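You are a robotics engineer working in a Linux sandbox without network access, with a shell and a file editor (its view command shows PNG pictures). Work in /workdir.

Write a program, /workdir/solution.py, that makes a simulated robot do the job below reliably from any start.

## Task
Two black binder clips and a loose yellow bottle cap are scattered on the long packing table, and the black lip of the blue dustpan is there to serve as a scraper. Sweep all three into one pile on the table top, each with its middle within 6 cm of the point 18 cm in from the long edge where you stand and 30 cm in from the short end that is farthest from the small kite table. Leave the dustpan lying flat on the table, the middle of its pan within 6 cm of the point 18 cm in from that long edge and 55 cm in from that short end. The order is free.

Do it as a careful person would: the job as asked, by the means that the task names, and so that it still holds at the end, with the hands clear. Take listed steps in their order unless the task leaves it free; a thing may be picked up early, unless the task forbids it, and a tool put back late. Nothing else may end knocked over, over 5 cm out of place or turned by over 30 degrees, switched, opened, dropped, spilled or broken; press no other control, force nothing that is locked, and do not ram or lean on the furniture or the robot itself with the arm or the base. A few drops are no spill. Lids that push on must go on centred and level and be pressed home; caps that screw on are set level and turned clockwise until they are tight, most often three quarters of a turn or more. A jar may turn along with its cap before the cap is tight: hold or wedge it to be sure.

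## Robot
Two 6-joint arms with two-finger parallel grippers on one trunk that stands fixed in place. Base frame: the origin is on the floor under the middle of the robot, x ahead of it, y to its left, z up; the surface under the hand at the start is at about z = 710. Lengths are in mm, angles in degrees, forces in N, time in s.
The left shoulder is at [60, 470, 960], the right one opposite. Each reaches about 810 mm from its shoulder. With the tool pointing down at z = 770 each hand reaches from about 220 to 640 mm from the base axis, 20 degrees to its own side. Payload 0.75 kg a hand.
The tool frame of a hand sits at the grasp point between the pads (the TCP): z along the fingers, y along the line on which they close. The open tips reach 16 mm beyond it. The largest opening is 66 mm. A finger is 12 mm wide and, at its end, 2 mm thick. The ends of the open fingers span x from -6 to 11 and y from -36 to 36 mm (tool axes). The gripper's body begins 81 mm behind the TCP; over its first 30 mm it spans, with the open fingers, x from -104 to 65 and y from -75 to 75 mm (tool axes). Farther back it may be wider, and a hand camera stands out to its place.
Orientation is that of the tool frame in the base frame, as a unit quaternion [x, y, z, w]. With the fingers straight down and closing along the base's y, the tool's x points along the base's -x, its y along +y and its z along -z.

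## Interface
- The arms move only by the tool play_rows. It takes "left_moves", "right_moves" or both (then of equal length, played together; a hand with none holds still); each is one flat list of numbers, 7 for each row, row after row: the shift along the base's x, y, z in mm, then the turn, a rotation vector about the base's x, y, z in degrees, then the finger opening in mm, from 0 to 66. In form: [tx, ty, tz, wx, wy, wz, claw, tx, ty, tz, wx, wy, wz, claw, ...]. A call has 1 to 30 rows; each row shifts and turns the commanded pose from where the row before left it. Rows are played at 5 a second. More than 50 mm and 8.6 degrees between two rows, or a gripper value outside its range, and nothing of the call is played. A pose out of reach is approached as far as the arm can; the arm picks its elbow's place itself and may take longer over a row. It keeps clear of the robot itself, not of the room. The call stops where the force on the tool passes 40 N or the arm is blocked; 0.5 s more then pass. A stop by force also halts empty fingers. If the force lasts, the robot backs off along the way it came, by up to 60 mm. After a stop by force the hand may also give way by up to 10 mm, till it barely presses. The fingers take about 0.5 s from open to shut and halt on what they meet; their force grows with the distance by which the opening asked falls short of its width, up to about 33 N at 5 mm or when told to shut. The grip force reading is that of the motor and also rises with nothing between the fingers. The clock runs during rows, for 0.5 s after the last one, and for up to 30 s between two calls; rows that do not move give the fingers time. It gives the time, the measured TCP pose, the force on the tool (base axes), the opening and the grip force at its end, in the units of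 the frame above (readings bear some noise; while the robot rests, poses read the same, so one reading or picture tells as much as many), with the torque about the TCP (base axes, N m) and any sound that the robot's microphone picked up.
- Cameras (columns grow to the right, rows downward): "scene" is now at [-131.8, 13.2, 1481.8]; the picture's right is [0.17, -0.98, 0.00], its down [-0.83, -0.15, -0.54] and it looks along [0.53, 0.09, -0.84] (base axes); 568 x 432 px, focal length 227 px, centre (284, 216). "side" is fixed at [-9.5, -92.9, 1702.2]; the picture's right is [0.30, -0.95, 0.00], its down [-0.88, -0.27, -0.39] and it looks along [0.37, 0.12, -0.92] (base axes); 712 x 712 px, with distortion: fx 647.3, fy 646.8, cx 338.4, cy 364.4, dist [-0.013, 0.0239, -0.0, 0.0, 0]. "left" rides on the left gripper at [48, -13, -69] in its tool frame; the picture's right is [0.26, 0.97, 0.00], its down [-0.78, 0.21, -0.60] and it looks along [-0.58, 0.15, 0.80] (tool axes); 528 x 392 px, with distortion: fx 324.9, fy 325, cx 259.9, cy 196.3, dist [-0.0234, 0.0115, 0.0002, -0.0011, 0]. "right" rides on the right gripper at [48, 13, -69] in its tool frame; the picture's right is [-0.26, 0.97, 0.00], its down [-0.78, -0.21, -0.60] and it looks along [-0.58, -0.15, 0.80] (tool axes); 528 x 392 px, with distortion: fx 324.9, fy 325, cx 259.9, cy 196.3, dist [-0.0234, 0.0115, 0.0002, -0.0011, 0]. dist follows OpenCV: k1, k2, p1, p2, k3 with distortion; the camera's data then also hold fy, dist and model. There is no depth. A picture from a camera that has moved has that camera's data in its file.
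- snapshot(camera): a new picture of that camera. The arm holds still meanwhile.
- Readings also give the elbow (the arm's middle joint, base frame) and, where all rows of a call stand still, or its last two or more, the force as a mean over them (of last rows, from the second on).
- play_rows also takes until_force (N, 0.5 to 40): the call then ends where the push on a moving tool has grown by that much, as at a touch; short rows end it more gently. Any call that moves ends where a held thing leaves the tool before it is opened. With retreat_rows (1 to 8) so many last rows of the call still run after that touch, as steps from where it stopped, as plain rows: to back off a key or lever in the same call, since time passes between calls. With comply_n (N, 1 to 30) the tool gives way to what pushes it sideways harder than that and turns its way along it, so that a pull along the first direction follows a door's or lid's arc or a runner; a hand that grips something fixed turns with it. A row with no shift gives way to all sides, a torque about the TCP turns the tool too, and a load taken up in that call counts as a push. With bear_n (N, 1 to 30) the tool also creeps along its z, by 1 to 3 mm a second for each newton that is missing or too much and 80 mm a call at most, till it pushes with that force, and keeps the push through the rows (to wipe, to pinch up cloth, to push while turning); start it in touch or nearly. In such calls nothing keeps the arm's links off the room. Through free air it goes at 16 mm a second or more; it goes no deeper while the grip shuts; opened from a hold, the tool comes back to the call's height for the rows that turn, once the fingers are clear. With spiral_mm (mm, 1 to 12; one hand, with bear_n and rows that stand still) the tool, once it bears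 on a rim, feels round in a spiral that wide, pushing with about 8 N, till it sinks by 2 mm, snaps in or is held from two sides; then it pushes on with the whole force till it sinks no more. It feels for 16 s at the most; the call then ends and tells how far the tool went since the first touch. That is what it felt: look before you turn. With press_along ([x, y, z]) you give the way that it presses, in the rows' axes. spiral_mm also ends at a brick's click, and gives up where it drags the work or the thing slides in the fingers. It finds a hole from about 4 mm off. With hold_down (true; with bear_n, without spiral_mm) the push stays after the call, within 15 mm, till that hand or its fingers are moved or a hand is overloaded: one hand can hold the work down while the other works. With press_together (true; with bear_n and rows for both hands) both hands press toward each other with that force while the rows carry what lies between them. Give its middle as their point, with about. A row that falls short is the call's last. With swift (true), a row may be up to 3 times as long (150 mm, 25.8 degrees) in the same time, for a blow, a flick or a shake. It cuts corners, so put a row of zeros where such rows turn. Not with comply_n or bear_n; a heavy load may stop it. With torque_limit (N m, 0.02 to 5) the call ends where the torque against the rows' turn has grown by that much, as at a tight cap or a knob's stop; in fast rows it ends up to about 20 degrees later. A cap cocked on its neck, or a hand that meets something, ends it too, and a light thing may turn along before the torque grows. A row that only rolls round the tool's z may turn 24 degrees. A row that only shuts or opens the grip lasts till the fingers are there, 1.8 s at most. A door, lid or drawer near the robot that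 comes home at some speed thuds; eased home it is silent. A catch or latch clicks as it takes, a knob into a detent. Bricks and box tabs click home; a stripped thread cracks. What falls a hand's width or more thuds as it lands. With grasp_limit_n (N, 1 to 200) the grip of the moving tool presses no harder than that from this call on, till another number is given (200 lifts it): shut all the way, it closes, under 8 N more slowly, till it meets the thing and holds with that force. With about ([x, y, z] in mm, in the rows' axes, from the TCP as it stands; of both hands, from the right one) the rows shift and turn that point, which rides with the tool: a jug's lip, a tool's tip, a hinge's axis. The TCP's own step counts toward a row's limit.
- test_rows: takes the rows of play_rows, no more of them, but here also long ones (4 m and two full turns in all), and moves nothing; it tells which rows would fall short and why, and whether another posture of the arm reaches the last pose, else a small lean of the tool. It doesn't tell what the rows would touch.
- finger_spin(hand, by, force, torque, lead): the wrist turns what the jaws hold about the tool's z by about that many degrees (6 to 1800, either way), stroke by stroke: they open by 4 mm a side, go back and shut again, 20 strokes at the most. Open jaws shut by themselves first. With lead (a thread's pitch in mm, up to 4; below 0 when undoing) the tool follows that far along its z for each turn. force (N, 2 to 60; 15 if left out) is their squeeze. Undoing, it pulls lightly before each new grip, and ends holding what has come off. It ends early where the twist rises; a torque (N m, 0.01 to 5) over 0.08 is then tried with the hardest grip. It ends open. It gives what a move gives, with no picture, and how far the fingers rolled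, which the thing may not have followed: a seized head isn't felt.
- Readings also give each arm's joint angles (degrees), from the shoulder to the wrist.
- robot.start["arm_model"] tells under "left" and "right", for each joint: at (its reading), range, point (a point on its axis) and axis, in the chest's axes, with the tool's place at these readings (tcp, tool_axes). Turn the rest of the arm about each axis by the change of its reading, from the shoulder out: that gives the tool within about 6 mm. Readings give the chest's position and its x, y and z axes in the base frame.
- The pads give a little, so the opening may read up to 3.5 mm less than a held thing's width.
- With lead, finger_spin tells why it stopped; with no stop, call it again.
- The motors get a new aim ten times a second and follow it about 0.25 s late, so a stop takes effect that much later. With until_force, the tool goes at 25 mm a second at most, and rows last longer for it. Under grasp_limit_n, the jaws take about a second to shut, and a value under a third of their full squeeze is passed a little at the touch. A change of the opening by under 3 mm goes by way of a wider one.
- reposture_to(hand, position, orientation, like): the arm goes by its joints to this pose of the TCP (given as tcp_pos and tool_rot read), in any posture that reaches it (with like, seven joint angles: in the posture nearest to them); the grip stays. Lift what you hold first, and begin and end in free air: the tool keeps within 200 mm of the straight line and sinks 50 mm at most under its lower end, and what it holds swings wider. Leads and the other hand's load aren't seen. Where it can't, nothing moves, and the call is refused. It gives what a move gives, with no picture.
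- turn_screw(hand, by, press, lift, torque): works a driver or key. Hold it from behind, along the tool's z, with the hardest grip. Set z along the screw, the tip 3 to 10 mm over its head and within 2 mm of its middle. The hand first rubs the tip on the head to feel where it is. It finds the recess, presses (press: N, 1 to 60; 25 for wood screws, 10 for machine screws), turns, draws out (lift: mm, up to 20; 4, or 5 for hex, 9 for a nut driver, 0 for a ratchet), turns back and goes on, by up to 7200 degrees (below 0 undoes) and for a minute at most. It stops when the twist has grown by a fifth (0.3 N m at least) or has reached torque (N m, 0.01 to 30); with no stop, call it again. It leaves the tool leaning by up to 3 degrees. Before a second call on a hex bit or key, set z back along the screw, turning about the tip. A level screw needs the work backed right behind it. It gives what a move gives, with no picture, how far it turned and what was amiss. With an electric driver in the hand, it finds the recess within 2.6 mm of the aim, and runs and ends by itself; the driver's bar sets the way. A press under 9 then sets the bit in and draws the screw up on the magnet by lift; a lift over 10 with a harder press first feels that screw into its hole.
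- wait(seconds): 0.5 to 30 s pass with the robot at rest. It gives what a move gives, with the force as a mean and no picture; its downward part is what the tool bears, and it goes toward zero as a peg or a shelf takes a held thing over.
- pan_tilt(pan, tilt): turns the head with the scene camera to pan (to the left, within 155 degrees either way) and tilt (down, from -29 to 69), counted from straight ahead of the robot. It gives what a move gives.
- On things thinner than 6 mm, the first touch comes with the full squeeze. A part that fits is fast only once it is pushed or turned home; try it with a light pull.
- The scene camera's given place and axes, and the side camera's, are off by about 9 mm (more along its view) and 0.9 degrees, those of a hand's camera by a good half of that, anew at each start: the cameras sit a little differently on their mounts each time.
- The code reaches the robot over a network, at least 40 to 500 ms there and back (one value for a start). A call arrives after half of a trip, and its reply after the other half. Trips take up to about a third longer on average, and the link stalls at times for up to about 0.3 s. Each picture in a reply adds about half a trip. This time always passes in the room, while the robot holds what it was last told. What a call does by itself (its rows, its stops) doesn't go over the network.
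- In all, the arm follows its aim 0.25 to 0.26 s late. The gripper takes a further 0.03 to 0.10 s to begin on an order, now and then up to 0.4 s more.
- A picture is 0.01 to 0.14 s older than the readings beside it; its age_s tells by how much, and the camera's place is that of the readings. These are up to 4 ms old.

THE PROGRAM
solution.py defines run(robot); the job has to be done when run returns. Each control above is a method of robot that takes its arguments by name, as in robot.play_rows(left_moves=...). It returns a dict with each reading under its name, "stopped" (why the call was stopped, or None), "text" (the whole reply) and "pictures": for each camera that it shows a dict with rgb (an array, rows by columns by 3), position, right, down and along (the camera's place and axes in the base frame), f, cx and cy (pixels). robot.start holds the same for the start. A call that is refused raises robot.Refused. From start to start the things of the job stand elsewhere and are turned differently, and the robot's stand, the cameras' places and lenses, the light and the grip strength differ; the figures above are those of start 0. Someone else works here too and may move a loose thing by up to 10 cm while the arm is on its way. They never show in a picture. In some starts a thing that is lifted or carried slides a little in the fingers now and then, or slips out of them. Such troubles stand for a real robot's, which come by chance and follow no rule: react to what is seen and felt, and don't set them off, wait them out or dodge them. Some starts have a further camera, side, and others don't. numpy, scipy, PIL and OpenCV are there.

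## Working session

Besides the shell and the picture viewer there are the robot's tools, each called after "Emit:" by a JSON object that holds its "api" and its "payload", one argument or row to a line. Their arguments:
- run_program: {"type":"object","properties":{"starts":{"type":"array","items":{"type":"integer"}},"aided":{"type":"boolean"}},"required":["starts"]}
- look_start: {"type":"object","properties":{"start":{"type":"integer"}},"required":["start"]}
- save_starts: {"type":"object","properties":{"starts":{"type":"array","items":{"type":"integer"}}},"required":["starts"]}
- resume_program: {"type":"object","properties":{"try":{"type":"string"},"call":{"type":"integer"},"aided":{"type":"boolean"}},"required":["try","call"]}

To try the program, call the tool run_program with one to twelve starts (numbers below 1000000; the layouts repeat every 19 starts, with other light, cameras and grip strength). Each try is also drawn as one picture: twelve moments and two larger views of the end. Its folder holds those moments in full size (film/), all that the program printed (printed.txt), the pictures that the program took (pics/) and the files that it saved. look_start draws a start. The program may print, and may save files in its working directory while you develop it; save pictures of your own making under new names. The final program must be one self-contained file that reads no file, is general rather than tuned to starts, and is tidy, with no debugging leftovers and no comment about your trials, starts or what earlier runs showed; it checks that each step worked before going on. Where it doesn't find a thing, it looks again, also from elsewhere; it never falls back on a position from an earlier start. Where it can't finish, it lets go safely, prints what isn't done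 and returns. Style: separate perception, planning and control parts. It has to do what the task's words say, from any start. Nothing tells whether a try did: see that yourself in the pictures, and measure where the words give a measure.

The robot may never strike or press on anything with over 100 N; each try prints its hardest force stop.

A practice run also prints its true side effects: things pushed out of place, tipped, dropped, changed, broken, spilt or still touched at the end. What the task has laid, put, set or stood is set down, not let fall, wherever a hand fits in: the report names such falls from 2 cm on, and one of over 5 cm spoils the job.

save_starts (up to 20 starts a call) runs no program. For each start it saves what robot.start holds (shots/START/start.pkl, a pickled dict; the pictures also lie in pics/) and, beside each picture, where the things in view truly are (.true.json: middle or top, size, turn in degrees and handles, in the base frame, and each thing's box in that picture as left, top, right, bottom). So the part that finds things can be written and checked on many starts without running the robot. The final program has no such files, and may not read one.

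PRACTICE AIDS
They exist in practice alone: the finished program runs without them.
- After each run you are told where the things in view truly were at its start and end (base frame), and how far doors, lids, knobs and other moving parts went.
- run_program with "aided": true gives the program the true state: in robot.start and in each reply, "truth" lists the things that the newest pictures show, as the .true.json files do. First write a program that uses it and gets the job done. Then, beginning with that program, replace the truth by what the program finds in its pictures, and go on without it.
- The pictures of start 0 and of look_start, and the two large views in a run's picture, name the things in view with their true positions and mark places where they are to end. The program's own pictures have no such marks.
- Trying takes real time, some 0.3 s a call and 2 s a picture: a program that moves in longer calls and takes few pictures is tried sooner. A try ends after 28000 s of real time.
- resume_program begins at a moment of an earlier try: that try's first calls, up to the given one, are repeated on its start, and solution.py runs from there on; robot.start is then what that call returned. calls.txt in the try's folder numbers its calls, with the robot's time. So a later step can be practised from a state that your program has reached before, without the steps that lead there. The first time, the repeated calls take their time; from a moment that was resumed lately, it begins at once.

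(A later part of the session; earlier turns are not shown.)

```bash
cd /workdir && cat src/10_perception.py
```

```text
# =============================================================================
# Perception
# =============================================================================

WOOD_HUE = np.float32([1.326, 1.0, 0.619])      # the table's red, green and blue over its green
EDGE_BEVEL = 5.0
WIRE_SHIFT = 15.0           # a clip's middle lies this far from its body's, toward its wires
FARTHEST_LITTER = 720.0     # no lip gets behind a thing that lies farther ahead
MAP_CELL = 2.0
MAP_ORIGIN = np.array([60.0, -760.0])
MAP_XY = MAP_ORIGIN + MAP_CELL * np.moveaxis(np.indices((400, 720)), 0, -1)


def white_balanced(rgb):
    """A picture without the colour cast that the table's wood shows in it.

    Overexposed wood gets its red back, or it would look as yellow as the cap.
    """
    hue = (rgb + 1) / (rgb[..., 1:2] + 1) / WOOD_HUE
    burnt = rgb[..., 0] >= 245
    wood = np.all(np.abs(np.log(hue)) < 0.22, axis=-1) & (rgb[..., 0] > 90) & ~burnt
    cast = np.median(hue[wood], axis=0) if wood.mean() > 0.02 else np.ones(3, np.float32)
    rgb = rgb / cast
    burnt &= np.abs(np.log(hue[..., 2] / cast[2])) < 0.12
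    rgb[burnt, 0] = np.maximum(rgb[burnt, 0], WOOD_HUE[0] * rgb[burnt, 1])
    return rgb


class View:
    """An undistorted picture with its camera's pose and its colour features."""

    def __init__(self, picture, tools=()):
        axes = np.array([picture[key] for key in ("right", "down", "along")], float)
        self.camera = Pose(np.array(picture["position"], float), axes.T)
        self.focal = np.array([picture["f"], picture.get("fy", picture["f"])], float)
        self.centre = np.array([picture["cx"], picture["cy"]], float) - 0.5
        rgb = np.asarray(picture["rgb"], np.float32)
        lens = np.diag([*self.focal, 1.0])
        lens[:2, 2] = self.centre
        dist = np.array(picture.get("dist", np.zeros(5)), float)
        maps = cv2.initUndistortRectifyMap(lens, dist, None, lens, rgb.shape[1::-1], cv2.CV_32FC1)
        rgb = cv2.remap(rgb, *maps, cv2.INTER_LINEAR, borderMode=cv2.BORDER_REPLICATE)
        red, green, blue = cv2.split(white_balanced(cv2.GaussianBlur(rgb, (0, 0), 0.6)))

        warmth = (red - blue) / (red + blue + 20)
        tint = (green - red) / (green + red + 20)
        wood = (warmth > 0.22) & (np.abs(tint + 0.13) < 0.08) & (red > 90)

        def of_wood(feature, usual):
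            return float(np.median(feature[wood])) if wood.any() else usual

        # These three are 1 on the bare table; greenness is 0 there.
        self.light = red / of_wood(red, 185.0)
        self.chroma = (red - blue) / of_wood(red - blue, 95.0)
        self.warmth = warmth / of_wood(warmth, 0.32)
        self.greenness = tint - of_wood(tint, -0.13)
        self.blue = (warmth < -0.09) & (blue - red > 18)
        self.bluish = (warmth < 0.02) & (blue - green > 0.075 * (blue + green + 20))
        self.black = ~self.blue & (self.chroma < 0.5) & (self.light < 0.62)
        self.decoys = [tool.point(HAND_CAMERA) for tool in tools]
        self.fingers = np.zeros_like(self.black)

    def seen_from(self, camera):
        view = copy.copy(self)
        view.camera = camera
        return view

    def nudged(self, error):
        return self.seen_from(self.camera.nudged(error[:3], error[3:6], self.camera.pos))

    def project(self, points):
        local = (points - self.camera.pos) @ self.camera.rot
        return local[..., :2] / np.maximum(local[..., 2:], 1.0) * self.focal + self.centre

    def ground(self, pixels, z=TABLE_Z):
        """Where the rays through pixels meet a level plane."""
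        rays = at_height((pixels - self.centre) / self.focal, 1.0) @ self.camera.rot.T
        reach = (z - self.camera.pos[2]) / np.minimum(rays[..., 2:], -1e-3)
        return self.camera.pos[:2] + rays[..., :2] * reach

    def sample(self, feature, points):
        """A feature's values at a grid of points; 0 outside the picture."""
        pixels = self.project(points).astype(np.float32)
        return cv2.remap(feature.astype(np.float32), pixels, None, cv2.INTER_LINEAR)

    def top_view(self, feature, z=TABLE_Z):
        return self.sample(feature, at_height(MAP_XY, z))

    def shows(self, pixels):
        size = np.array(self.light.shape[::-1])
        return np.all((pixels > 3) & (pixels < size - 4), axis=-1)


def robust_fit(residuals, spread, scales, starts=None):
    """Fit corrections of a known spread about zero, ignoring ever finer outliers."""
    spread = np.array(spread, float)

    def weighted(x, scale):
        error = residuals(x) / scale
        return np.r_[np.sign(error) * np.sqrt(np.log1p(error ** 2)), x / spread]

    x = np.zeros(len(spread))
    if starts is not None:
        x = min(np.array(starts, float), key=lambda s: np.sum(weighted(s, scales[0]) ** 2))
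    for scale in scales:
        x = x + spread * least_squares(lambda step: weighted(x + spread * step, scale),
                                       np.zeros(len(x)), ftol=1e-4, max_nfev=30).x
    return x


def largest_region(mask):
    labels, count = ndimage.label(mask)
    if not count:
        return mask
    return labels == 1 + np.argmax(np.bincount(labels.ravel())[1:])


def zero_crossings(feature, where):
    """Subpixel (column, row) places within a mask where a feature changes sign."""
    found = []
    for dx, dy in ((1, 0), (0, 1)):
        there = feature[dy:, dx:]
        window = np.s_[:there.shape[0], :there.shape[1]]
        rows, cols = np.nonzero((feature[window] * there < 0) & where[window])
        share = feature[rows, cols] / (feature[rows, cols] - there[rows, cols])
        found.append(np.c_[cols + dx * share, rows + dy * share])
    return np.vstack(found)


def thinned(points, count=200):
    return points[::max(1, len(points) // count)]


def outline_distance(pixels, shapes):
    """Signed distance to the outline of several convex shapes, given by their corners."""
    distance = np.full(len(pixels), np.inf)
    for corners in shapes:
        hull = corners[cv2.convexHull(corners.astype(np.float32), returnPoints=False)[:, 0]]
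        sides = np.roll(hull, -1, axis=0) - hull
        normals = sides[:, ::-1] * [1, -1] / (length(sides)[:, None] + 1e-9)
        normals = np.vstack([normals, np.eye(2), -np.eye(2)])
        distance = np.minimum(distance, (pixels @ normals.T - (hull @ normals.T).max(0)).max(1))
    return distance


# ----------------------------------------------------------------- cameras ---

def calibrate_head(view):
    """The scene camera's true pose, from the edges of the robot's own plate."""
    rim = [(PLATE_FRONT, y, 0) for y in np.linspace(-330, 330, 40)]
    for side in (-1, 1):
        rim += [(PLATE_BACK, side * y, 180) for y in np.linspace(90, 520, 20)]
        rim += [(x, side * PLATE_HALF_WIDTH, side * 90) for x in np.linspace(-220, 160, 30)]
    places, outward = np.array(rim)[:, :2], heading(np.array(rim)[:, 2])
    error = np.zeros(6)
    for search, scales in ((100, (30, 10, 3)), (8, (1,))):
        steps = np.arange(-search, search, 0.5)
        probes = at_height(places[:, None] + outward[:, None] * steps[:, None], PLATE_TOP)
        guess = view.nudged(error)
        rise = ndimage.gaussian_filter1d(guess.sample(view.light, probes), 4, order=1)
        pixels = guess.project(probes[np.arange(len(probes)), rise.argmax(1)])
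        good = (rise.max(1) > 0.01) & view.shows(pixels)

        def residuals(x):
            offsets = view.nudged(x).ground(pixels, PLATE_TOP) - places
            return (offsets * outward).sum(1)[good]

        error = robust_fit(residuals, [6, 6, 10, 0.7, 0.7, 0.7], scales, [error])
    return view.nudged(error).camera


def calibrate_hand(view, tool, finger_mask):
    """A hand camera's view, moved to where its open fingers show it to sit."""
    fingers = np.array([tool.points(OPEN_FINGER * [1, side, 1]) for side in (-1, 1)])
    dark = ndimage.binary_opening(finger_mask, np.ones((5, 5)))
    dark = ndimage.binary_propagation(ndimage.minimum_filter(dark, 25), mask=dark)
    pixels = zero_crossings(ndimage.gaussian_filter(dark * 1.0, 1) - 0.5, np.ones_like(dark))
    if not len(pixels):
        return view
    tips = pixels[length(pixels[:, None] - view.project(fingers[:, :2].mean(1))).argmin(0)]
    pixels = thinned(pixels[length(pixels[:, None] - tips).min(1) < 65])
    axes, from_dark = view.camera.rot, ndimage.distance_transform_edt(~dark)

    def residuals(shift):
        return outline_distance(pixels, view.project(fingers - axes @ shift))

    def protrusion(shift):
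        return view.sample(from_dark, fingers - axes @ shift).max()

    shifts = itertools.product(range(-12, 13, 3), range(-12, 13, 3), range(-32, 33, 4))
    starts = [shift for shift in shifts if protrusion(shift) < 12] + [(0, 0, 0)]
    shift = robust_fit(residuals, [3, 3, 6], (8, 3, 1), starts)
    view = view.nudged(np.r_[axes @ shift, np.zeros(3)])
    view.fingers = ndimage.binary_dilation(dark, iterations=5)
    return view


# ------------------------------------------------------------------- table ---

def table_top(view):
    """The table's surface in the top view, shaded parts included."""
    wood = (view.chroma > 0.5) | ((view.warmth > 0.5) & (view.chroma > 0.26))
    return largest_region(ndimage.binary_opening(view.top_view(wood) > 0.5, iterations=2))


def short_end_points(view):
    """Points of the top view where the lit table top ends on the left."""
    wood = view.top_view((view.chroma > 0.45) & (view.light > 0.68)) > 0.5
    wood = largest_region(ndimage.binary_opening(wood, iterations=2))
    rows = np.flatnonzero(wood.any(1))
    cols = wood.shape[1] - 1 - wood[rows, ::-1].argmax(1)
    points = MAP_XY[rows, cols] + [0, EDGE_BEVEL]
    return points[view.shows(view.project(at_height(points, TABLE_Z)))]


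def long_edge_points(view):
    """Points of the top view where the table top ends toward the robot."""
    wood = table_top(view)
    cols = np.flatnonzero(wood.any(0))
    points = MAP_XY[wood[:, cols].argmax(0), cols] - [EDGE_BEVEL, 0]
    return points[view.shows(view.project(at_height(points, TABLE_Z)))]


def plate_horizon(view):
    """The x up to which the robot's plate hides the table from a camera."""
    x, _, z = view.camera.pos
    return max(x + (PLATE_FRONT - x) * (z - TABLE_Z) / (z - rim)
               for rim in (PLATE_TOP, PLATE_BOTTOM))


def straight_part(points, direction):
    """Most of the points that lie on one line running roughly in a direction."""
    best = points[:0]
    for angle in direction + np.arange(-12, 12.1, 0.5):
        across = points @ heading(angle + 90)
        together = np.abs(across[:, None] - across) < 3.0
        if len(points) and together.sum(1).max() > len(best):
            best = points[together[together.sum(1).argmax()]]
    return best


def find_short_end(scene):
    """A table whose short end is right and whose long edge is yet to be found, or None."""
    points = straight_part(short_end_points(scene), 0.0)
    if len(points) < 50:
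        return None
    slope, offset = np.polyfit(points[:, 0], points[:, 1], 1)
    return Table(np.array([0.0, offset]), float(np.degrees(np.arctan(slope))))


def register(view, table, landmarks, edge_known):
    """Correct a hand camera's view by the table's edges and by litter placed before.

    Returns the view and the table, or None where too little is seen to do so.
    """
    def pixels_of(points, z):
        return view.project(at_height(np.reshape(points, (-1, 2)), z))

    edge = straight_part(long_edge_points(view), 90.0)
    if len(edge) < 50:
        return None
    end = short_end_points(view)
    end = straight_part(end[np.abs(table.from_end(end)) < 70], 0.0)
    edge_pixels = thinned(pixels_of(edge, TABLE_Z), 12)
    end_pixels = thinned(pixels_of(end if len(end) > 40 else [], TABLE_Z), 6)
    pairs = [(seen.xy, mark.xy) for seen in find_litter(view) for mark in landmarks
             if seen.kind == mark.kind and length(seen.xy - mark.xy) < 90]
    seen_pixels = pixels_of([seen for seen, _ in pairs], LITTER_Z)
    marks = np.reshape([mark for _, mark in pairs], (-1, 2))

    def residuals(x):
        guess = view.nudged(x)
        # The wood is seen to end at the long edge, or sooner where the plate hides it.
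        limit = guess.ground(edge_pixels)
        from_horizon = limit[:, 0] + EDGE_BEVEL - plate_horizon(guess)
        return np.r_[np.minimum(table.from_edge(limit) - x[6], from_horizon),
                     table.from_end(guess.ground(end_pixels)),
                     np.repeat(guess.ground(seen_pixels, LITTER_Z) - marks, 4)]

    start = np.r_[np.zeros(6), 0.0 if edge_known else np.median(table.from_edge(edge))]
    spread = [6, 6, 6, 3, 3, 3, 0.1 if edge_known else 1000.0]
    x = robust_fit(residuals, spread, (25, 8, 3), [start])
    view = view.nudged(x)
    mark_shows = np.any(length(view.ground(seen_pixels, LITTER_Z) - marks) < 8)
    edge_shows = np.median(view.ground(edge_pixels)[:, 0]) > plate_horizon(view) + 12
    enough = (mark_shows or len(end_pixels)) if edge_known else (mark_shows and edge_shows)
    return (view, Table(table.place(x[6], 0.0), table.yaw)) if enough else None


# ------------------------------------------------------------------ litter ---

@dataclass
class Sighting:
    kind: str
    xy: np.ndarray                      # the middle of its body
    strength: float
    wires: frozenset = frozenset()      # the directions in which wires may reach out from it

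    def middles(self):
        """The places where its middle may be."""
        return np.array([self.xy + WIRE_SHIFT * heading(side) for side in self.wires] or [self.xy])


def small_regions(mask, smallest, widest):
    """Index arrays of the top view's regions with at least an area and at most a width."""
    labels, _ = ndimage.label(mask, np.ones((3, 3)))
    for number, box in enumerate(ndimage.find_objects(labels), start=1):
        region = labels[box] == number
        if max(region.shape) * MAP_CELL <= widest:
            rows, cols = np.nonzero(ndimage.binary_opening(region, iterations=2))
            if len(rows) * MAP_CELL ** 2 >= smallest:
                yield rows + box[0].start, cols + box[1].start


def find_litter(view, table=None):
    """The cap and the clips that stand free in a view, the surest first."""
    light, chroma, warmth, greenness, blue = (view.top_view(feature, LITTER_Z) for feature in (
        view.light, view.chroma, view.warmth, view.greenness, view.blue))
    shade = np.clip(ndimage.grey_closing(light, 35), 0.5, 1.0)
    light, chroma = light / shade, chroma / shade
    pan = ndimage.binary_dilation(ndimage.binary_opening(blue > 0.5, iterations=2), iterations=3)
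    dark = ((light < 0.52) | (chroma < 0.22)) & ~pan
    wood = (chroma > 0.5) & (greenness > -0.045)

    def bareness(cells):
        """The share of bare table around a region; 0 where no litter can be."""
        xy = MAP_XY[cells].mean(0)
        if (xy[0] > FARTHEST_LITTER or (table is not None and table.inset(xy) < -10)
                or any(length(view.ground(view.project(decoy), LITTER_Z) - xy) < 42
                       for decoy in view.decoys)):
            return 0.0
        region = np.zeros_like(wood)
        region[cells] = True
        region = ndimage.binary_dilation(region, iterations=4)
        return wood[ndimage.binary_dilation(region, iterations=4) & ~region].mean()

    caps, clips = [], []
    for cells in small_regions((greenness > 0.055) & (warmth > 0.6) & (light > 0.35), 350, 80):
        if bareness(cells) > 0.4:
            caps.append(Sighting("cap", MAP_XY[cells].mean(0), greenness[cells].sum()))
    for cells in small_regions(dark, 260, 110):
        blackness = 1 - np.percentile(light[cells], 10)
        if blackness > 0.6 and np.percentile(chroma[cells], 25) < 0.36 and bareness(cells) > 0.62:
            clips += [Sighting("clip", xy, blackness + bareness(cells), wire_sides(view, xy))
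                      for xy in clip_middles(MAP_XY[cells], view)]
    caps.sort(key=lambda seen: -seen.strength)
    clips.sort(key=lambda seen: -seen.strength)
    return caps[:1] + clips[:2]


def clip_middles(points, view):
    """The middle of a black patch, or two middles if it is too large for one clip."""
    middle = points.mean(0)
    slant = length(middle - view.camera.pos[:2]) / (view.camera.pos[2] - LITTER_Z)
    if len(points) * MAP_CELL ** 2 < 920 + 300 * slant:
        return [middle]
    along = (points - middle) @ np.linalg.svd(points - middle, full_matrices=False)[2][0]
    return [points[along < 0].mean(0), points[along >= 0].mean(0)]


def wire_sides(view, xy):
    """The sides of a clip's body that do not show plain wood; all, if no wire is made out."""
    grid = np.moveaxis(np.mgrid[-64:65:2, -64:65:2], 0, -1)
    light, warmth = (view.sample(feature, at_height(xy + grid, LITTER_Z))
                     for feature in (view.light, view.warmth))
    detail = np.abs(np.log((light + 0.05) / (ndimage.median_filter(light, 15) + 0.05)))

    def may_hold_wires(side):
        strip = (np.abs(grid @ heading(side) - 38) <= 8) & (np.abs(grid @ heading(side + 90)) <= 7)
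        return detail[strip].mean() > 0.025 or warmth[strip].mean() < 0.4

    sides = range(0, 360, 15)
    return frozenset(filter(may_hold_wires, sides)) or frozenset(sides)


def find_clutter(scene, table, litter, pan):
    """A top view that numbers whatever else lies on the table, clear film included."""
    warmth = ndimage.gaussian_filter(scene.top_view(scene.warmth), 2)
    greenness = ndimage.gaussian_filter(scene.top_view(scene.greenness), 2)
    clutter = (warmth < 0.87) | (np.abs(greenness) > 0.04)
    clutter &= (table.inset(MAP_XY) > 16) & (MAP_XY[..., 0] > plate_horizon(scene) + 16)
    for thing in litter:
        clutter &= length(MAP_XY - thing.xy) > 30
    pixels = scene.project(at_height(MAP_XY[clutter], TABLE_Z))
    clutter[clutter] = outline_distance(pixels, pan_shapes(scene, pan)) > 4
    return ndimage.label(ndimage.binary_opening(clutter, np.ones((10, 10))))[0]


# ----------------------------------------------------------------- dustpan ---

def pan_solids():
    """Convex parts of the dustpan: its tray, its two side walls and its handle."""
    wall = np.array([[-PAN_DEPTH, 0, PAN_HEIGHT], [-PAN_DEPTH, -1.5, 0],
                     [-1, 0, 0], [-164, 0, PAN_HEIGHT - 2]]) + [0, PAN_HALF_WIDTH, 0]
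    walls = [wall, wall * [1, -1, 1]]
    circle = heading(np.arange(0, 360, 45))
    handle = [np.c_[np.full(8, x), radius * circle + [0, z]] for x, radius, z in
              ((-PAN_DEPTH, 12.6, 39.2), (-325.5, 11.5, 50.3), (-PAN_LENGTH, 4.0, 50.3))]
    return [np.vstack([w[:3] for w in walls]), *walls, np.vstack(handle)]


PAN_SOLIDS = pan_solids()


def pan_shapes(view, pan):
    return [view.project(pan.points(solid)) for solid in PAN_SOLIDS]


def pan_background(view, blue):
    """Above 0 on wood and on the pale floor; below 0 on the pan, even where it glares."""
    pan = blue | view.bluish | (view.black & ndimage.maximum_filter(blue, 61))
    enclosed = ndimage.binary_fill_holes(ndimage.grey_closing(pan, 9))
    paleness = np.where(enclosed & ~view.black, -1, view.light - 0.62)
    return np.where(ndimage.maximum_filter(view.chroma, 7) > 0.3, view.chroma - 0.3, paleness)


def match_outline(view, blue, pan_at, spread, scales, starts=None):
    """Fit pan_at(x) to a blue region. Returns x and the share of its outline that agrees."""
    background = pan_background(view, blue)
    near_blue = ndimage.binary_dilation(blue, iterations=2) & ~view.fingers
    blue_outline = zero_crossings(background, near_blue)
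    if len(blue_outline) < 25:
        return np.zeros(len(spread)), 0.0
    inside = thinned(np.argwhere(blue)[:, ::-1], 60)

    def distance(pixels, x):
        return outline_distance(pixels, pan_shapes(view, pan_at(x)))

    def fit(outline, scales, starts):
        pixels = np.vstack([inside, thinned(outline)])
        least = np.where(np.arange(len(pixels)) < len(inside), 0.0, -np.inf)
        return robust_fit(lambda x: np.maximum(distance(pixels, x), least), spread, scales, starts)

    x = fit(blue_outline, scales, starts)
    # The black lip's edge is told from other dark things by lying on the first fit.
    on_wood = ndimage.maximum_filter(view.chroma > 0.3, 3) & ndimage.maximum_filter(blue, 61)
    edges = zero_crossings(background, near_blue | (on_wood & ~view.fingers))
    for _ in range(2):
        x = fit(edges[np.abs(distance(edges, x)) < 4 * scales[-1]], scales[-1:], [x])
    return x, float(np.mean(np.exp(-(distance(blue_outline, x) / (4 * scales[-1])) ** 2)))


def blue_on_table(scene):
    """The largest blue region over the table's near part."""
    xy = scene.ground(np.moveaxis(np.indices(scene.blue.shape)[::-1], 0, -1))
    near = np.all((xy > MAP_XY[0, 0]) & (xy < MAP_XY[-1, -1]), axis=-1)
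    return largest_region(scene.blue & near)


def blue_near(view, pan, margin):
    """The blue within so many pixels of where the pan should be."""
    blue = view.blue.copy()
    blue[blue] = outline_distance(np.argwhere(blue)[:, ::-1], pan_shapes(view, pan)) < margin
    return blue


def pan_mismatch(view, pan):
    """The pixels that speak against a pose, as a share of the pan's.

    They show wood within the pan or blue beside it; an arm in front of it is neither.
    """
    shapes = pan_shapes(view, pan)
    corners = np.vstack(shapes)
    pixels = np.argwhere(np.ones_like(view.blue))[:, ::-1]
    pixels = pixels[np.all((pixels > corners.min(0) - 15) & (pixels < corners.max(0) + 15), axis=1)]
    distance = outline_distance(pixels, shapes)
    wood, blue = (mask[pixels[:, 1], pixels[:, 0]] for mask in (view.warmth > 0.7, view.blue))
    against = (wood & (distance < -1.5)) | (blue & (distance > 1.5) & (distance < 15))
    return against.sum() / max((distance < 0).sum(), 1)


def find_pan(scene):
    """The pose of the dustpan lying on the table, or None."""
    blue = blue_on_table(scene)
    if blue.sum() < 150:
        return None
    middle = scene.ground(np.argwhere(blue).mean(0)[::-1], TABLE_Z + 20)
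    best, best_share = None, 0.6
    for yaw in range(0, 360, 30):
        def pan_at(x):
            return pan_pose(middle + x[:2] + 145 * heading(yaw + x[2]), wrap(yaw + x[2]))

        x, share = match_outline(scene, blue, pan_at, [40, 40, 20], (5, 0.7))
        share -= 3 * pan_mismatch(scene, pan_at(x))
        if share > best_share:
            best, best_share = pan_at(x), share
    if best is not None and pan_mismatch(scene, best) > 0.002:
        return propped_up(scene, blue, best)
    return best


def propped_up(scene, blue, flat):
    """The pose of a pan that has come to lie on a thing, from its best flat pose."""
    def pan_at(x):
        pan = flat.nudged(at_height(x[:2], 0.0), x[2:], flat.point(PAN_MIDDLE))
        return raised(pan, TABLE_Z - pan.points(PAN_SOLIDS[0])[:, 2].min())

    starts = [[0, 0, *(4 * heading(angle)), 0] for angle in range(0, 360, 45)]
    fits = [match_outline(scene, blue, pan_at, [15, 15, 3, 3, 3], (2, 0.7), [x]) for x in starts]
    return pan_at(max(fits, key=lambda fit: fit[1])[0])


def tool_over_pan(view, tool, pan):
    """The true pose of a hand, read as `tool`, whose camera looks down on the pan; or None."""
    def pan_at(x):
        return pan.nudged(-x[:3], -x[3:], tool.pos + x[:3])

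    blue = ndimage.binary_opening(view.blue | view.bluish, iterations=2)
    blue = ndimage.binary_propagation(blue & blue_near(view, pan, 0), mask=blue)
    spread = [4, 4, 3, 1.5, 1.5, 1.5]
    starts = [np.r_[aside * pan.rot[:, 1], 0, 0, 0] for aside in (0, -14, 14, -28, 28)]
    fits = [match_outline(view, blue, pan_at, spread, (20, 5, 1.2), [x]) for x in starts]
    x, share = max(fits, key=lambda fit: fit[1])
    believable = share > 0.78 and length(x[:3]) < 40 and length(x[3:]) < 16
    return tool.nudged(x[:3], x[3:], tool.pos) if believable else None


def held_pan_error(scene, pan):
    """How the held pan differs from where it is thought to hang, or None if it is not seen.

    Returns a shift, a turn about the grip, and a further swing about the hinge.
    """
    grip = pan.point(GRIP)

    def parts(x):
        return x[:3], pan.rot @ [x[3], 0, x[4]], x[5]

    def pan_at(x):
        shift, rotvec, swing = parts(x)
        return pan.nudged(0, pan.rot[:, 1] * swing, grip).nudged(shift, rotvec, grip)

    blue = largest_region(blue_near(scene, pan, 35))
    starts = [[0, 0, 0, roll, 0, swing] for roll in (-10, 0, 10) for swing in range(-20, 41, 5)]
    spread = [3.5, 3.5, 3, 1.2, 1.2, 6]
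    x, share = match_outline(scene, blue, pan_at, spread, (4, 0.7), starts)
    return parts(x) if share > 0.6 else None
```

```bash
cd /workdir && cat src/20_planning.py
```

```text
# =============================================================================
# Planning
# =============================================================================

# The hinge angle is the pan's pitch plus the tool's lean away from the lip.
HANGING = 40.0          # usual hinge angle at which the handle rests against the hand
WIDEST_HINGE = 54.0     # the same once the handle has crept in the fingers
PRESS = 3.5             # the hinge is closed this much on landing and again along a stroke
BANK = 5.5              # tilted sideways by this much, the lip scrapes with one end only
CLEARANCE = 32.0        # at this height the lip passes over the things
RUN_UP = 18.0           # the lip lands this far clear of a thing
BACK_OFF = 22.0         # the lip leaves the things by this much before it is lifted
ABOVE_GRIP = 80.0       # the open hand's height over the handle
MAX_REACH = 586.0       # from the shoulder to the wrist
PLATE_GAP = 10.0

# A thing's place is the middle of its body; a clip's wires reach out to one side of that.
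THING_HEIGHT = 12.0
THING_REACH = {"cap": 17.0, "clip": 40.0}
# How far from its middle and how high up the pan meets it, and the share of the
# lip's sideways motion that it follows.
CONTACT = {"cap": (21.0, 12.0), "clip": (13.0, 6.0)}
FOLLOWING = {"cap": 0.3, "clip": 0.7}
# How far short of the pile's point it is left (as the first there, and beside
# others), and how far off its middle and its body may end.
STOP_SHORT = {"cap": (18.0, 24.0), "clip": (14.0, 20.0)}
IN_PILE, BODY_IN_PILE = {"cap": 46.0, "clip": 48.0}, 53.0
LEEWAY = 3.0            # a second look at a thing that has not moved may differ by this much
PAN_IN_PLACE, PAN_FLAT = 42.0, 2.5

# Plans are rated in points; one is worth about a millimetre of the way to the pile.
EXTRA_STROKE, DEAD_END, GOOD_ENOUGH, WORST_SCORE = 50.0, 60.0, 70.0, -200.0

HAND_POINTS = np.array([*itertools.product((-104, -45, 10, 68), (-75, 0, 75), (-81, -125)),  # body
                        *itertools.product((35, 68), (-30, 30), (-58,)),                # camera
                        *itertools.product((0,), (-55, 55), (-50,))])                   # fingers
PAN_POINTS = np.array(
    [(-x, side * PAN_HALF_WIDTH, top * min(PAN_HEIGHT, 0.28 * x))
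     for x in (0, 16, 32, 48, 64, 80, 100, 130, 170, PAN_DEPTH)
     for side in (-1, 1) for top in (0, 1)]
    + [(-x, 0, z) for x in (260, 290, 315, PAN_LENGTH) for z in (35, 62)])
TRAY_POINTS = np.array(list(itertools.product(
    np.linspace(-PAN_DEPTH, 0, 6), np.linspace(-PAN_HALF_WIDTH, PAN_HALF_WIDTH, 7), [0])))


@dataclass
class World:
    """What is known of the table and the things on it."""
    table: Table
    clutter: np.ndarray
    litter: list

    @property
    def pile(self):
        return self.table.place(*PILE_PLACE)

    @property
    def pan_goal(self):
        return self.table.place(*PAN_PLACE)

    def limit(self, thing):
        """How far from the pile's point a thing may lie, turned as it is."""
        outward = length(thing.middles() - self.pile).max() - length(thing.xy - self.pile)
        return min(IN_PILE[thing.kind] - outward, BODY_IN_PILE)

    def in_pile(self, thing, leeway=0.0):
        return length(thing.xy - self.pile) <= self.limit(thing) + leeway

    def strays(self):
        return [thing for thing in self.litter if not self.in_pile(thing, LEEWAY)]

    def stop_short(self, thing):
        """Things that it touches are driven on with it, and should end no farther off than it."""
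        others = [other for other in self.litter if other is not thing]
        crowded = any(self.in_pile(other, 15.0) for other in others)
        forward, reach = heading(bearing(self.pile - thing.xy)), THING_REACH[thing.kind] + 12
        span = max(((other.xy - thing.xy) @ forward for other in others
                    if length(other.xy - thing.xy) < reach + THING_REACH[other.kind]), default=0.0)
        return max(STOP_SHORT[thing.kind][crowded], min(span / 2 + 3, self.limit(thing) - 10))

    def after(self, stroke):
        return replace(self, litter=[replace(t, xy=stroke.meeting(t)[0]) for t in self.litter])

    def all_found(self):
        return len(self.litter) == len(LITTER)

    def pan_in_place(self, pan):
        flat = pan.rot[2, 2] > np.cos(np.radians(PAN_FLAT))
        return flat and length(pan.point(PAN_MIDDLE)[:2] - self.pan_goal) < PAN_IN_PLACE

    def clutter_at(self, xy):
        cells = np.round((xy - MAP_ORIGIN) / MAP_CELL).astype(int)
        cells = np.clip(cells, 0, np.array(self.clutter.shape) - 1)
        return self.clutter[cells[..., 0], cells[..., 1]]


def combinations(*choices):
    """One flat array for each list of choices, together running through them all."""
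    return [a.ravel().astype(float) for a in np.meshgrid(*choices, indexing="ij")]


def lack(value, wanted):
    return np.maximum(wanted - value, 0.0)


# -------------------------------------------------------------------- arms ---

def tool_holding(pan, hinge):
    return Pose(pan.point(GRIP), pan.rot @ turn("y", -hinge) @ TOOL_DOWN)


def pan_held_by(tool, hinge):
    rot = tool.rot @ TOOL_DOWN @ turn("y", hinge)
    return Pose(tool.pos - rot @ GRIP, rot)


def over(grasp, distance):
    """A pose from which the open fingers go to a grasp astride the handle.

    They go in lengthwise, but straight down where they lean over the pan's rear wall.
    """
    back, fingers = grasp.rot[..., 0], grasp.rot[..., 2]
    away = fingers * fingers[..., 2:] + back * np.maximum(back[..., 2:], 0.0)
    return Pose(grasp.pos + distance * away / length(away)[..., None], grasp.rot)


def hover(pitch, hinge):
    """A lip height from which the pan may swing fully open and still clear the things.

    The more the handle has crept in the fingers, the farther it may yet swing.
    """
    swing = 2 + lack(hinge, WIDEST_HINGE) + 2 * lack(HANGING + 5, hinge)
    steepest = np.minimum(pitch + swing, 80.0)
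    return CLEARANCE + ((turn("y", steepest) - turn("y", pitch)) @ GRIP)[..., 2]


def lookout(hand, x, y, z=1045.0, inward=16.0):
    """A tool pose whose camera looks down and inward along the table's near strip."""
    side = SIDE[hand]
    rot = turn("y", inward) @ turn("z", -105.0 * side) @ turn("y", 5.0) @ TOOL_DOWN
    return Pose(np.array([x, side * y, z]), rot)


PARKED = {hand: lookout(hand, 385.0, 410.0) for hand in HANDS}
LOOKOUTS = [(330.0, 230.0), (470.0, 260.0)]
LOW_LOOKOUT = (500.0, 380.0, 930.0, 22.0)       # it sees in under the plate


@dataclass
class Posture:
    """Where an arm's elbow and wrist are, and its joint angles from the shoulder out."""
    elbow: np.ndarray
    wrist: np.ndarray
    swing: np.ndarray
    rise: np.ndarray
    stretch: np.ndarray
    roll: np.ndarray
    bend: np.ndarray
    twist: np.ndarray


def posture(hand, tool):
    wrist = tool.point([0, 0, -WRIST_TO_TCP])
    arm = wrist - SHOULDER[hand]
    span = np.clip(length(arm), 50.0, UPPER_ARM + FOREARM - 0.1)
    rise = np.arctan2(arm[..., 2], length(arm[..., :2])) + np.arccos(
        (UPPER_ARM ** 2 + span ** 2 - FOREARM ** 2) / (2 * UPPER_ARM * span))
    outward = heading(bearing(arm))
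    elbow = SHOULDER[hand] + UPPER_ARM * at_height(outward * np.cos(rise)[..., None], np.sin(rise))
    forearm = (wrist - elbow) / length(wrist - elbow)[..., None]
    sideways = at_height(heading(bearing(arm) + 90), 0.0)
    fingers = tool.rot[..., 2]
    roll = np.arctan2((fingers * sideways).sum(-1), (fingers * np.cross(sideways, forearm)).sum(-1))
    local = (forearm[..., None, :] @ tool.rot)[..., 0, :]
    bend = np.arccos(np.clip(local[..., 2], -1, 1))
    twist = np.arctan2(-local[..., 1], -local[..., 0])
    stretch = np.arccos((forearm * (SHOULDER[hand] - elbow)).sum(-1) / UPPER_ARM)
    return Posture(elbow, wrist, bearing(arm), *np.degrees([rise, stretch, roll, bend, twist]))


def trunk_gap(points):
    """The least distance of points from the plate, its legs and the arms' bases."""
    x, y, z = np.moveaxis(points, -1, 0)
    ahead, off_level = x - PLATE_FRONT, np.maximum(PLATE_BOTTOM - z, z - PLATE_TOP)
    plate = np.where((ahead > 0) & (off_level > 0), np.hypot(ahead, off_level),
                     np.maximum(ahead, off_level))
    posts = np.where((np.abs(y) > 330) | (z < PLATE_BOTTOM), x - 110.0, np.inf)
    return np.minimum(plate, posts).min(-1)


def hands_gap(tool, other_tool):
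    return length(tool.point([0, 0, -100]) - other_tool.point([0, 0, -100])) - 260.0


def slack(hand, tool, pan=None):
    """Roughly how many mm tool poses stay from every limit; below 0 they are not allowed."""
    arm = posture(hand, tool)
    span = arm.wrist - SHOULDER[hand]
    limits = [MAX_REACH - length(span), length(span[..., :2]) - 150,
              3 * (70 - np.abs(arm.roll)), 3 * (166 - np.abs(arm.twist)),
              3 * (arm.bend - 12), 3 * (121 - arm.bend),
              trunk_gap(tool.points(HAND_POINTS)) - PLATE_GAP,
              hands_gap(tool, PARKED[OTHER[hand]])]
    if pan is not None:
        limits.append(trunk_gap(pan.points(PAN_POINTS)) - PLATE_GAP)
    return np.min(limits, axis=0)


def wound_yaw(hand, tool):
    """The tool's yaw, counted within the wrist's range."""
    arm = posture(hand, tool)
    near = arm.swing + arm.twist
    return near + wrap(tool.yaw - near)


def between(hand, start, end, step, turn_step):
    """Tool poses from just after start to end, turning the way that the wrist can."""
    yaws = wound_yaw(hand, start), wound_yaw(hand, end)
    tilt = turn("z", -yaws[0]) @ start.rot
    change = to_rotvec(turn("z", -yaws[1]) @ end.rot @ tilt.T)
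    count = int(max(length(end.pos - start.pos) / step,
                    length(change + (yaws[1] - yaws[0]) * UP) / turn_step)) + 1
    share = np.arange(1, count + 1) / count
    tilts = from_rotvec(np.outer(share, change)) @ tilt
    return Pose(start.pos + np.outer(share, end.pos - start.pos),
                turn("z", np.interp(share, [0, 1], yaws)) @ tilts)


def plan_carry(hand, start, end, hinge):
    """Waypoints that take the hanging pan from one tool pose to another, or None."""
    def slack_at(tools):
        return np.min(slack(hand, tools, pan_held_by(tools, hinge)))

    def slack_along(way):
        return min(slack_at(between(hand, a, b, 30, 10)) for a, b in zip([start] + way, way))

    hubs = [np.array([x, SIDE[hand] * y]) for x in range(330, 481, 50) for y in range(40, 311, 90)]
    hubs.sort(key=lambda hub: length(hub - start.pos[:2]) + length(hub - end.pos[:2]))
    ways = [[end]] + [[Pose(at_height(hub, p.pos[2]), p.rot) for p in (start, end)] + [end]
                      for hub in hubs]
    for wanted in (15.0, 0.0):
        for way in ways:
            if slack_along(way) >= min(wanted, slack_at(start), slack_at(end)) - 3:
                return way
    return None


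def hiding(hand, tool, pan, eye, places):
    """How deep (mm) the arm and the pan reach into the lines of sight to places."""
    arm = posture(hand, tool)
    links = [arm.elbow + share * (end - arm.elbow) for end in (arm.wrist, SHOULDER[hand])
             for share in np.linspace(0, 1, 5)]
    balls = [(np.stack(links, axis=-2), 65.0), (tool.points(HAND_POINTS), 40.0),
             (pan.points(np.vstack([TRAY_POINTS, PAN_POINTS])), 50.0)]
    depth = np.zeros(tool.pos.shape[:-1])
    for xy in places:
        sight = at_height(xy, LITTER_Z) - eye
        sight /= length(sight)
        depth += np.max([lack(length(np.cross(centres - eye, sight)).min(-1), radius)
                         for centres, radius in balls], axis=0)
    return depth


def plan_stand_aside(world, hand, tool, hinge, eye, places):
    """Waypoints to a near pose in which the hanging pan hides none of the places."""
    if hiding(hand, tool, pan_held_by(tool, hinge), eye, places) == 0:
        return []
    x, y, yaw, pitch = combinations(range(280, 561, 40), SIDE[hand] * np.arange(-80, 481, 40),
                                    tool.yaw + np.arange(-120, 121, 30), (30, 45))
    hanging = tool_holding(pan_pose(np.c_[x, y], yaw, pitch, hover(pitch, hinge)), hinge)
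    tools = Pose(np.c_[x, y, hanging.pos[:, 2]], hanging.rot)
    pans = pan_held_by(tools, hinge)
    cost = (length(tools.pos - tool.pos)
            + 2.5 * np.abs(wound_yaw(hand, tools) - wound_yaw(hand, tool))
            + 25 * hiding(hand, tools, pans, eye, places)
            + 8 * lack(world.table.inset(pans.point([-150, 0, 0])[:, :2]), 90))
    cost[slack(hand, tools, pans) < 15] = np.inf
    ways = (plan_carry(hand, tool, tools[i], hinge) for i in np.argsort(cost)[:8])
    return next((way for way in ways if way), [])


# ----------------------------------------------------------------- strokes ---

SKEWS = (0, -11, 11, -21, 21)               # between the lip's front and its course
OFFSETS = (0, -35, 35, -60, 60, -80, 80)    # of the lip's middle from the thing
PITCHES = (31, 39, 47, 55)


@dataclass
class Stroke(Batch):
    """One straight pass of the lip over the table."""
    start: np.ndarray
    course: np.ndarray  # the way that the lip moves
    front: np.ndarray   # the way that its leading side faces
    travel: np.ndarray
    drawn: np.ndarray   # 1 if the hand goes ahead of the lip, 0 if it pushes it
    pitch: np.ndarray
    bank: np.ndarray    # above 0, the left end of the leading side is up
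    score: np.ndarray

    def lip_at(self, travel):
        return self.start + np.asarray(travel)[..., None] * heading(self.course)

    def landing_points(self, sideways):
        return self.start[..., None, :] + heading(self.front + 90)[..., None, :] * sideways[:, None]

    def gap_at(self, sideways):
        """The lip's height over the table at places along it."""
        slope = np.radians(self.bank)[..., None]
        return PAN_HALF_WIDTH * np.abs(slope) + sideways * slope

    @property
    def overhang(self):
        """The pan's underside meets a thing this much sooner than the lip's edge."""
        return THING_HEIGHT / np.tan(np.radians(self.pitch))

    def lead(self, thing):
        """How far ahead of the lip's edge a thing is driven along."""
        radius, height = CONTACT[thing.kind]
        return radius + self.drawn * self.overhang * height / THING_HEIGHT

    def stages(self, hinge):
        """Pairs of tool and pan poses: 3 to land, 3 to sweep, 3 to back off and lift."""
        # Near the plate, the lip comes down from farther out and passes under it.
        nearest = self.landing_points(np.array([-1, 1]) * PAN_HALF_WIDTH)[..., 0].min(-1)
        above = self.start + np.multiply.outer(lack(nearest, PLATE_FRONT + 45), [1, 0])
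        pressed, clear = hinge - 2 * PRESS, self.lip_at(self.travel - BACK_OFF)
        # A drawn lip would swing on into the things if lifted before the hinge is open.
        lifted = np.where(self.drawn > 0, max(hinge, HANGING), pressed)
        yaw, bank = self.front + 180 * self.drawn, self.bank * (1 - 2 * self.drawn)
        stages = []
        for lip, lift, angle, if_stuck in (
                (above, hover(self.pitch, hinge), hinge, hinge),
                ((above + self.start) / 2, CLEARANCE, hinge, hinge),
                (self.start, 0.0, hinge, hinge),
                (self.start, 0.0, hinge - PRESS, hinge - PRESS),
                (self.lip_at(self.travel / 2), 0.0, hinge - 1.5 * PRESS, hinge - 1.5 * PRESS),
                (self.lip_at(self.travel), 0.0, pressed, pressed),
                (clear, 0.0, pressed, pressed),
                (clear, 0.0, lifted, pressed),
                (clear, hover(self.pitch, lifted), lifted, pressed)):
            tool = tool_holding(pan_pose(lip, yaw, self.pitch, lift, bank), angle)
            stages.append((tool, pan_held_by(tool, if_stuck)))
        return stages

    def relation(self, xy, travel=0.0):
        """How far a place lies ahead of the lip, and how far to the left of its middle."""
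        away = xy - self.lip_at(travel)
        return (away * heading(self.front)).sum(-1), (away * heading(self.front + 90)).sum(-1)

    def meeting(self, thing):
        """Where a thing ends up, and whether the lip may instead lose it on the way."""
        ahead, _ = self.relation(thing.xy)
        forward, leftward = np.moveaxis(heading(self.course - self.front), -1, 0)
        free_run = (ahead - self.lead(thing)) / forward
        _, met_at = self.relation(thing.xy, free_run)
        shove = lack(free_run, self.travel) * ((ahead > 0) & (np.abs(met_at) < PAN_HALF_WIDTH + 28))
        slip = (1 - FOLLOWING[thing.kind]) * shove * leftward
        way = shove[..., None] * heading(self.course) - slip[..., None] * heading(self.front + 90)
        contact = np.stack([met_at, met_at - slip], axis=-1)
        grazed = (np.abs(contact) > PAN_HALF_WIDTH - 30) | (self.gap_at(contact) > 7.5)
        return thing.xy + way, grazed.any(-1)


def work_left(world, thing, xy):
    """A cost for a thing lying at xy: one more stroke unless it is well inside the pile."""
    distance = length(xy - world.pile)
    outside = np.clip((distance - world.limit(thing) + 10) / 10, 0, 1)
    awkward = lack(xy[..., 0], PLATE_FRONT + 95) + lack(world.table.inset(xy), 90)
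    hemmed_in = np.mean([world.clutter_at(xy + radius * heading(angle)) > 0
                         for radius in (30, 60) for angle in range(0, 360, 45)], axis=0)
    return 0.6 * distance + 90 * outside + 2 * awkward + 80 * hemmed_in


def candidate_strokes(target, aims, distance):
    """Strokes that move a thing by a distance in one of some directions."""
    aim, skew, offset, banked, pitch, drawn = combinations(
        aims, SKEWS, OFFSETS, (0, 1), PITCHES, (0, 1))
    front = aim + FOLLOWING[target.kind] * skew
    forward = heading(skew)[:, 0]
    effort = 0.004 * offset ** 2 + 0.06 * (pitch - 44 + 5 * drawn) ** 2 + np.abs(skew) + 15 * banked
    strokes = Stroke(target.xy + heading(front + 90) * offset[:, None], front - skew, front,
                     distance * heading(front - aim)[:, 0] / forward,
                     drawn, pitch, BANK * banked * np.sign(offset), -effort)
    run_up = THING_REACH[target.kind] + RUN_UP + drawn * strokes.overhang
    strokes.start = strokes.lip_at(-run_up / forward)
    strokes.travel += (run_up - strokes.lead(target)) / forward
    return strokes[~strokes.meeting(target)[1] & ((banked == 0) | (offset != 0))]


def litter_score(world, strokes, thing):
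    """What strokes gain or spoil for one thing; -inf where they must not be made."""
    ahead, sideways = strokes.relation(thing.xy)
    under_pan = (ahead > 0) == (strokes.drawn > 0)
    landing = np.hypot(lack(under_pan * strokes.overhang, np.abs(ahead)),
                       lack(PAN_HALF_WIDTH, np.abs(sideways)))
    farthest, grazed = strokes.meeting(thing)
    after = np.where(grazed[:, None], thing.xy, farthest)
    score = (work_left(world, thing, thing.xy) - work_left(world, thing, after)
             - 4 * lack(landing, THING_REACH[thing.kind] + 12)
             - grazed * np.minimum(length(farthest - thing.xy), 40))
    allowed = ((landing > 25)
               & (world.table.inset(farthest) >= min(70, world.table.inset(thing.xy) - 5))
               & (farthest[:, 0] >= min(PLATE_FRONT + 75, thing.xy[0] - 5)))
    return np.where(allowed, score, -np.inf)


def clutter_score(world, strokes):
    """Penalties for how far strokes may shift the middles of other things.

    A lip that runs into a flat thing shoves it along; one that lands on it takes it
    less far, and a raised end that starts over it hardly at all. Pushed across its
    end, a long thing turns more than it shifts.
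    """
    sideways = np.r_[-140, np.linspace(-125, 125, 17), 140]
    gap = strokes.gap_at(sideways)[:, None]
    chance = np.where(np.abs(sideways) < 130, 1.0, 0.35) * np.interp(gap, [5, 10], [1.0, 0.1])
    progress = np.linspace(0, 1, 12)
    way = (strokes.lip_at(strokes.travel) - strokes.start)[:, None] * progress[:, None]
    met = world.clutter_at(strokes.landing_points(sideways)[:, None] + way[:, :, None])
    score = np.zeros(len(met))
    for number in np.flatnonzero(np.bincount(met.ravel())[1:]) + 1:
        passes_over = (met[:, :1] == number) & (gap > 4)
        touch = ((met == number) * np.where(passes_over, np.minimum(chance, 0.3), chance)).max(2)
        share = (touch * (1.05 - progress)).max(1) * np.where(touch[:, 0] == 1, 0.6, 1.0)
        points = MAP_XY[world.clutter == number]
        lengthwise = bearing(points.mean(0) - points[np.argmin(length(points - world.pile))])
        shift = share * strokes.travel * length(heading(strokes.course - lengthwise) * [1.0, 0.4])
        score -= 3 * shift
    return score


def edge_score(world, strokes):
    """Penalties for a pan that lands beyond the table's edge."""
    lip = strokes.landing_points(np.linspace(-PAN_HALF_WIDTH, PAN_HALF_WIDTH, 17))
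    overboard = (world.table.inset(lip) < 8).mean(1)
    weight = strokes.start - 100 * heading(strokes.front + 180 * strokes.drawn)
    score = -25 * overboard - 0.3 * lack(world.table.inset(weight), 30)
    return np.where((overboard < 0.6) | (strokes.drawn > 0), score, -np.inf)


def rated(world, strokes, target, made):
    """The strokes that may be made, with their scores; repeating an earlier one rates lower."""
    for thing in world.litter:
        gain = litter_score(world, strokes, thing)
        strokes.score += gain if thing is target else np.minimum(gain, 0.2 * gain)
    strokes.score += clutter_score(world, strokes) + edge_score(world, strokes)
    for earlier in made:
        strokes.score -= 25 * ((strokes.drawn == earlier.drawn)
                               & (np.abs(wrap(strokes.front - earlier.front)) < 25)
                               & (length(strokes.start - earlier.start) < 80))
    return strokes[strokes.score > WORST_SCORE]


def best_in_reach(strokes, hand, hinge):
    """The best of the rated strokes that a hand can make, or None."""
    best, order = None, np.argsort(-strokes.score)
    for first in range(0, len(order), 300):
        some = strokes[order[first:first + 300]]
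        if best is not None and best.score >= some.score[0]:
            break
        room = np.min([slack(hand, *stage) for stage in some.stages(hinge)], axis=0)
        some.score = np.where(room >= 0, some.score - lack(room, 20), -np.inf)
        if some.score.max() > (-np.inf if best is None else best.score):
            best = some[np.argmax(some.score)]
    return best


@dataclass
class StrokePlanner:
    """Chooses strokes for one hand, leaving to the other what it does better by `loyalty`."""
    hand: str
    hinge: float
    loyalty: float
    made: list

    def best_of(self, world, target, aims, distance):
        """The best (worth, hand, stroke) of each hand that can move a thing so."""
        strokes = rated(world, candidate_strokes(target, aims, distance), target, self.made)
        for hand in HANDS:
            own = hand == self.hand
            if stroke := best_in_reach(strokes, hand, self.hinge if own else HANGING):
                yield stroke.score - (0.0 if own else self.loyalty), hand, stroke

    def direct(self, world, index):
        thing = world.litter[index]
        way = world.pile - thing.xy
        aims = bearing(way) + np.array([0, -1, 1]) * np.degrees(np.arctan2(16, length(way)))
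        return self.best_of(world, thing, aims, length(way) - world.stop_short(thing))

    def detours(self, world, index):
        """First strokes to places from which a second one does better."""
        thing = world.litter[index]
        way = world.pile - thing.xy
        for veer, distance in itertools.product(range(-80, 81, 20), (45, 90, 150)):
            if length(way - distance * heading(bearing(way) + veer)) > length(way) + 30:
                continue
            for worth, hand, stroke in self.best_of(world, thing, [bearing(way) + veer], distance):
                rest = [option[0] for option in self.direct(world.after(stroke), index)]
                yield worth - EXTRA_STROKE + max(rest + [-DEAD_END]), hand, stroke

    def next_stroke(self, world):
        best_worth, best = WORST_SCORE, None
        for index, thing in enumerate(world.litter):
            if world.in_pile(thing):
                continue
            options = list(self.direct(world, index))
            good = work_left(world, thing, thing.xy) - GOOD_ENOUGH
            if all(worth < good for worth, *_ in options):
                options += self.detours(world, index)
            for worth, hand, stroke in sorted(options, key=lambda option: option[0])[-1:]:
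                if hand == self.hand and worth > best_worth:
                    best_worth, best = worth, stroke
        return best


# ------------------------------------------------- picking up, laying down ---

@dataclass
class Rest(Batch):
    """Where the pan lies, and how a hand gets it up from there or down to there."""
    lip: np.ndarray
    yaw: np.ndarray
    lean: np.ndarray
    slide: np.ndarray   # away from the plate, before the pan's rear comes up

    def stages(self, hinge):
        """Pairs of tool and pan poses, from lying flat to hanging."""
        out = self.lip + np.multiply.outer(self.slide, [1.0, 0.0])
        steep = np.clip(hinge - self.lean, 10.0, 40.0)
        stages = []
        for lip, pitch, lift, angle in (
                (self.lip, 0.0, 0.0, self.lean),
                (out, 1.5, 0.0, self.lean + 1.5),
                (out, 6.0, 0.0, self.lean + 6),
                (out, (6 + steep) / 2, 0.0, (self.lean + 6 + hinge) / 2),
                (out, steep, 0.0, hinge),
                (out, steep, hover(steep, hinge), hinge)):
            pan = pan_pose(lip, self.yaw, pitch, lift)
            stages.append((tool_holding(pan, angle), pan))
        return stages

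    def slack(self, hand, hinge):
        (grasp, flat), *stages = self.stages(hinge)
        return np.min([slack(hand, grasp), slack(hand, over(grasp, ABOVE_GRIP)),
                       2 * trunk_gap(flat.points(PAN_POINTS)), 10 * (hinge + 3 - self.lean)]
                      + [slack(hand, *stage) for stage in stages], axis=0)

    def effort(self):
        return 0.03 * (self.lean - 8) ** 2 + 0.15 * self.slide

    def litter_gap(self, litter):
        """The least distance between the tray and the things, all along the slide."""
        gap = np.full(np.shape(self.yaw), np.inf)
        for thing, share in itertools.product(litter, (0, 0.5, 1)):
            away = thing.xy - self.lip - np.multiply.outer(self.slide, [share, 0])
            along = np.abs((away * heading(self.yaw)).sum(-1) + PAN_DEPTH / 2)
            beside = np.abs((away * heading(self.yaw + 90)).sum(-1))
            distance = np.hypot(lack(PAN_DEPTH / 2, along), lack(PAN_HALF_WIDTH, beside))
            gap = np.minimum(gap, distance - THING_REACH[thing.kind])
        return gap


LEANS = (-16, -8, 0, 8, 16, 24)
SLIDES = (0, 35, 70, 120)


def plan_rests(world, hand, hinge, lips, yaws):
    """For each flat pose of the pan, a hand's best Rest and its cost (inf if there is none)."""
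    index, lean, slide = combinations(range(len(yaws)), LEANS, SLIDES)
    rests = Rest(lips[index.astype(int)], yaws[index.astype(int)], lean, slide)
    room = rests.slack(hand, hinge)
    cost = rests.effort() + 1.5 * lack(room, 25) + 2 * lack(rests.litter_gap(world.litter), 15)
    cost = np.where(room >= 0, cost, np.inf).reshape(len(yaws), -1)
    return rests[np.arange(len(yaws)) * cost.shape[1] + cost.argmin(1)], cost.min(1)


def plan_pick_up(world, hand, pan):
    rests, cost = plan_rests(world, hand, HANGING, pan.pos[None, :2], np.array([pan.yaw]))
    return rests[0] if np.isfinite(cost[0]) else None


def plan_pull_out(world, hand, pan):
    """For a pan that cannot be lifted where it lies: a grasp and where to slide it; or None."""
    dx, dy, spin = combinations(range(0, 161, 40), (-60, 0, 60), (-25, 0, 25))
    yaws = pan.yaw + spin
    lips = pan.point(GRIP)[:2] + np.c_[dx, dy] - GRIP[0] * heading(yaws)
    _, place_cost = plan_rests(world, hand, HANGING, lips, yaws)
    place_cost += np.hypot(dx, dy) + 3 * np.abs(spin)
    lean, roll, flip = combinations(range(-20, 21, 10), range(-40, 41, 10), (0, 180))
    holds = turn("x", roll) @ turn("y", -lean) @ turn("z", flip) @ TOOL_DOWN
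    grasps, ends = (Pose(np.tile(pose.point(GRIP), (len(holds), 1)), pose.rot @ holds)
                    for pose in (pan, pan_pose(lips, yaws)[np.argmin(place_cost)]))
    room = np.min([slack(hand, tool) for tool in (over(grasps, ABOVE_GRIP), grasps, ends)], axis=0)
    cost = np.where(room >= 0, np.hypot(lean, roll) + flip + 2 * lack(room, 15), np.inf)
    best = np.argmin(cost)
    return (grasps[best], ends[best]) if np.isfinite(cost[best] + place_cost.min()) else None


def plan_lay_down(world, hand, hinge, taker=None):
    """Where to lay the pan: at its goal, or near it for a hand to take again; or None."""
    offsets = [range(-64, 161, 32), range(-160, 449, 32)] if taker else [range(-24, 25, 12)] * 2
    dx, dy, yaws = combinations(*offsets, range(-180, 180, 15))
    lips = world.pan_goal + np.c_[dx, dy] - PAN_MIDDLE[0] * heading(yaws)
    pans = pan_pose(lips, yaws)
    trays = pans.points(TRAY_POINTS)[..., :2]
    inset = world.table.inset(trays).min(1)
    gap = Rest(lips, yaws, 0 * yaws, 0 * yaws).litter_gap(world.litter)
    cost = (np.hypot(dx, dy) * (1.2 if taker is None else 0.1) + lack(inset, 25)
            + 600 * (world.clutter_at(trays) > 0).mean(1))
    for thing in world.litter:
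        cost += 0.4 * lack(length(pans.point([-300, 0, 0])[:, :2] - thing.xy), 90)
    free = np.flatnonzero((inset > 0) & (gap > 8))
    if not len(free):
        return None
    rests, own_cost = plan_rests(world, hand, hinge, lips[free], yaws[free])
    cost = cost[free] + own_cost
    if taker is not None:
        cost += plan_rests(world, taker, HANGING, lips[free], yaws[free])[1]
    return rests[np.argmin(cost)] if np.isfinite(cost.min()) else None
```

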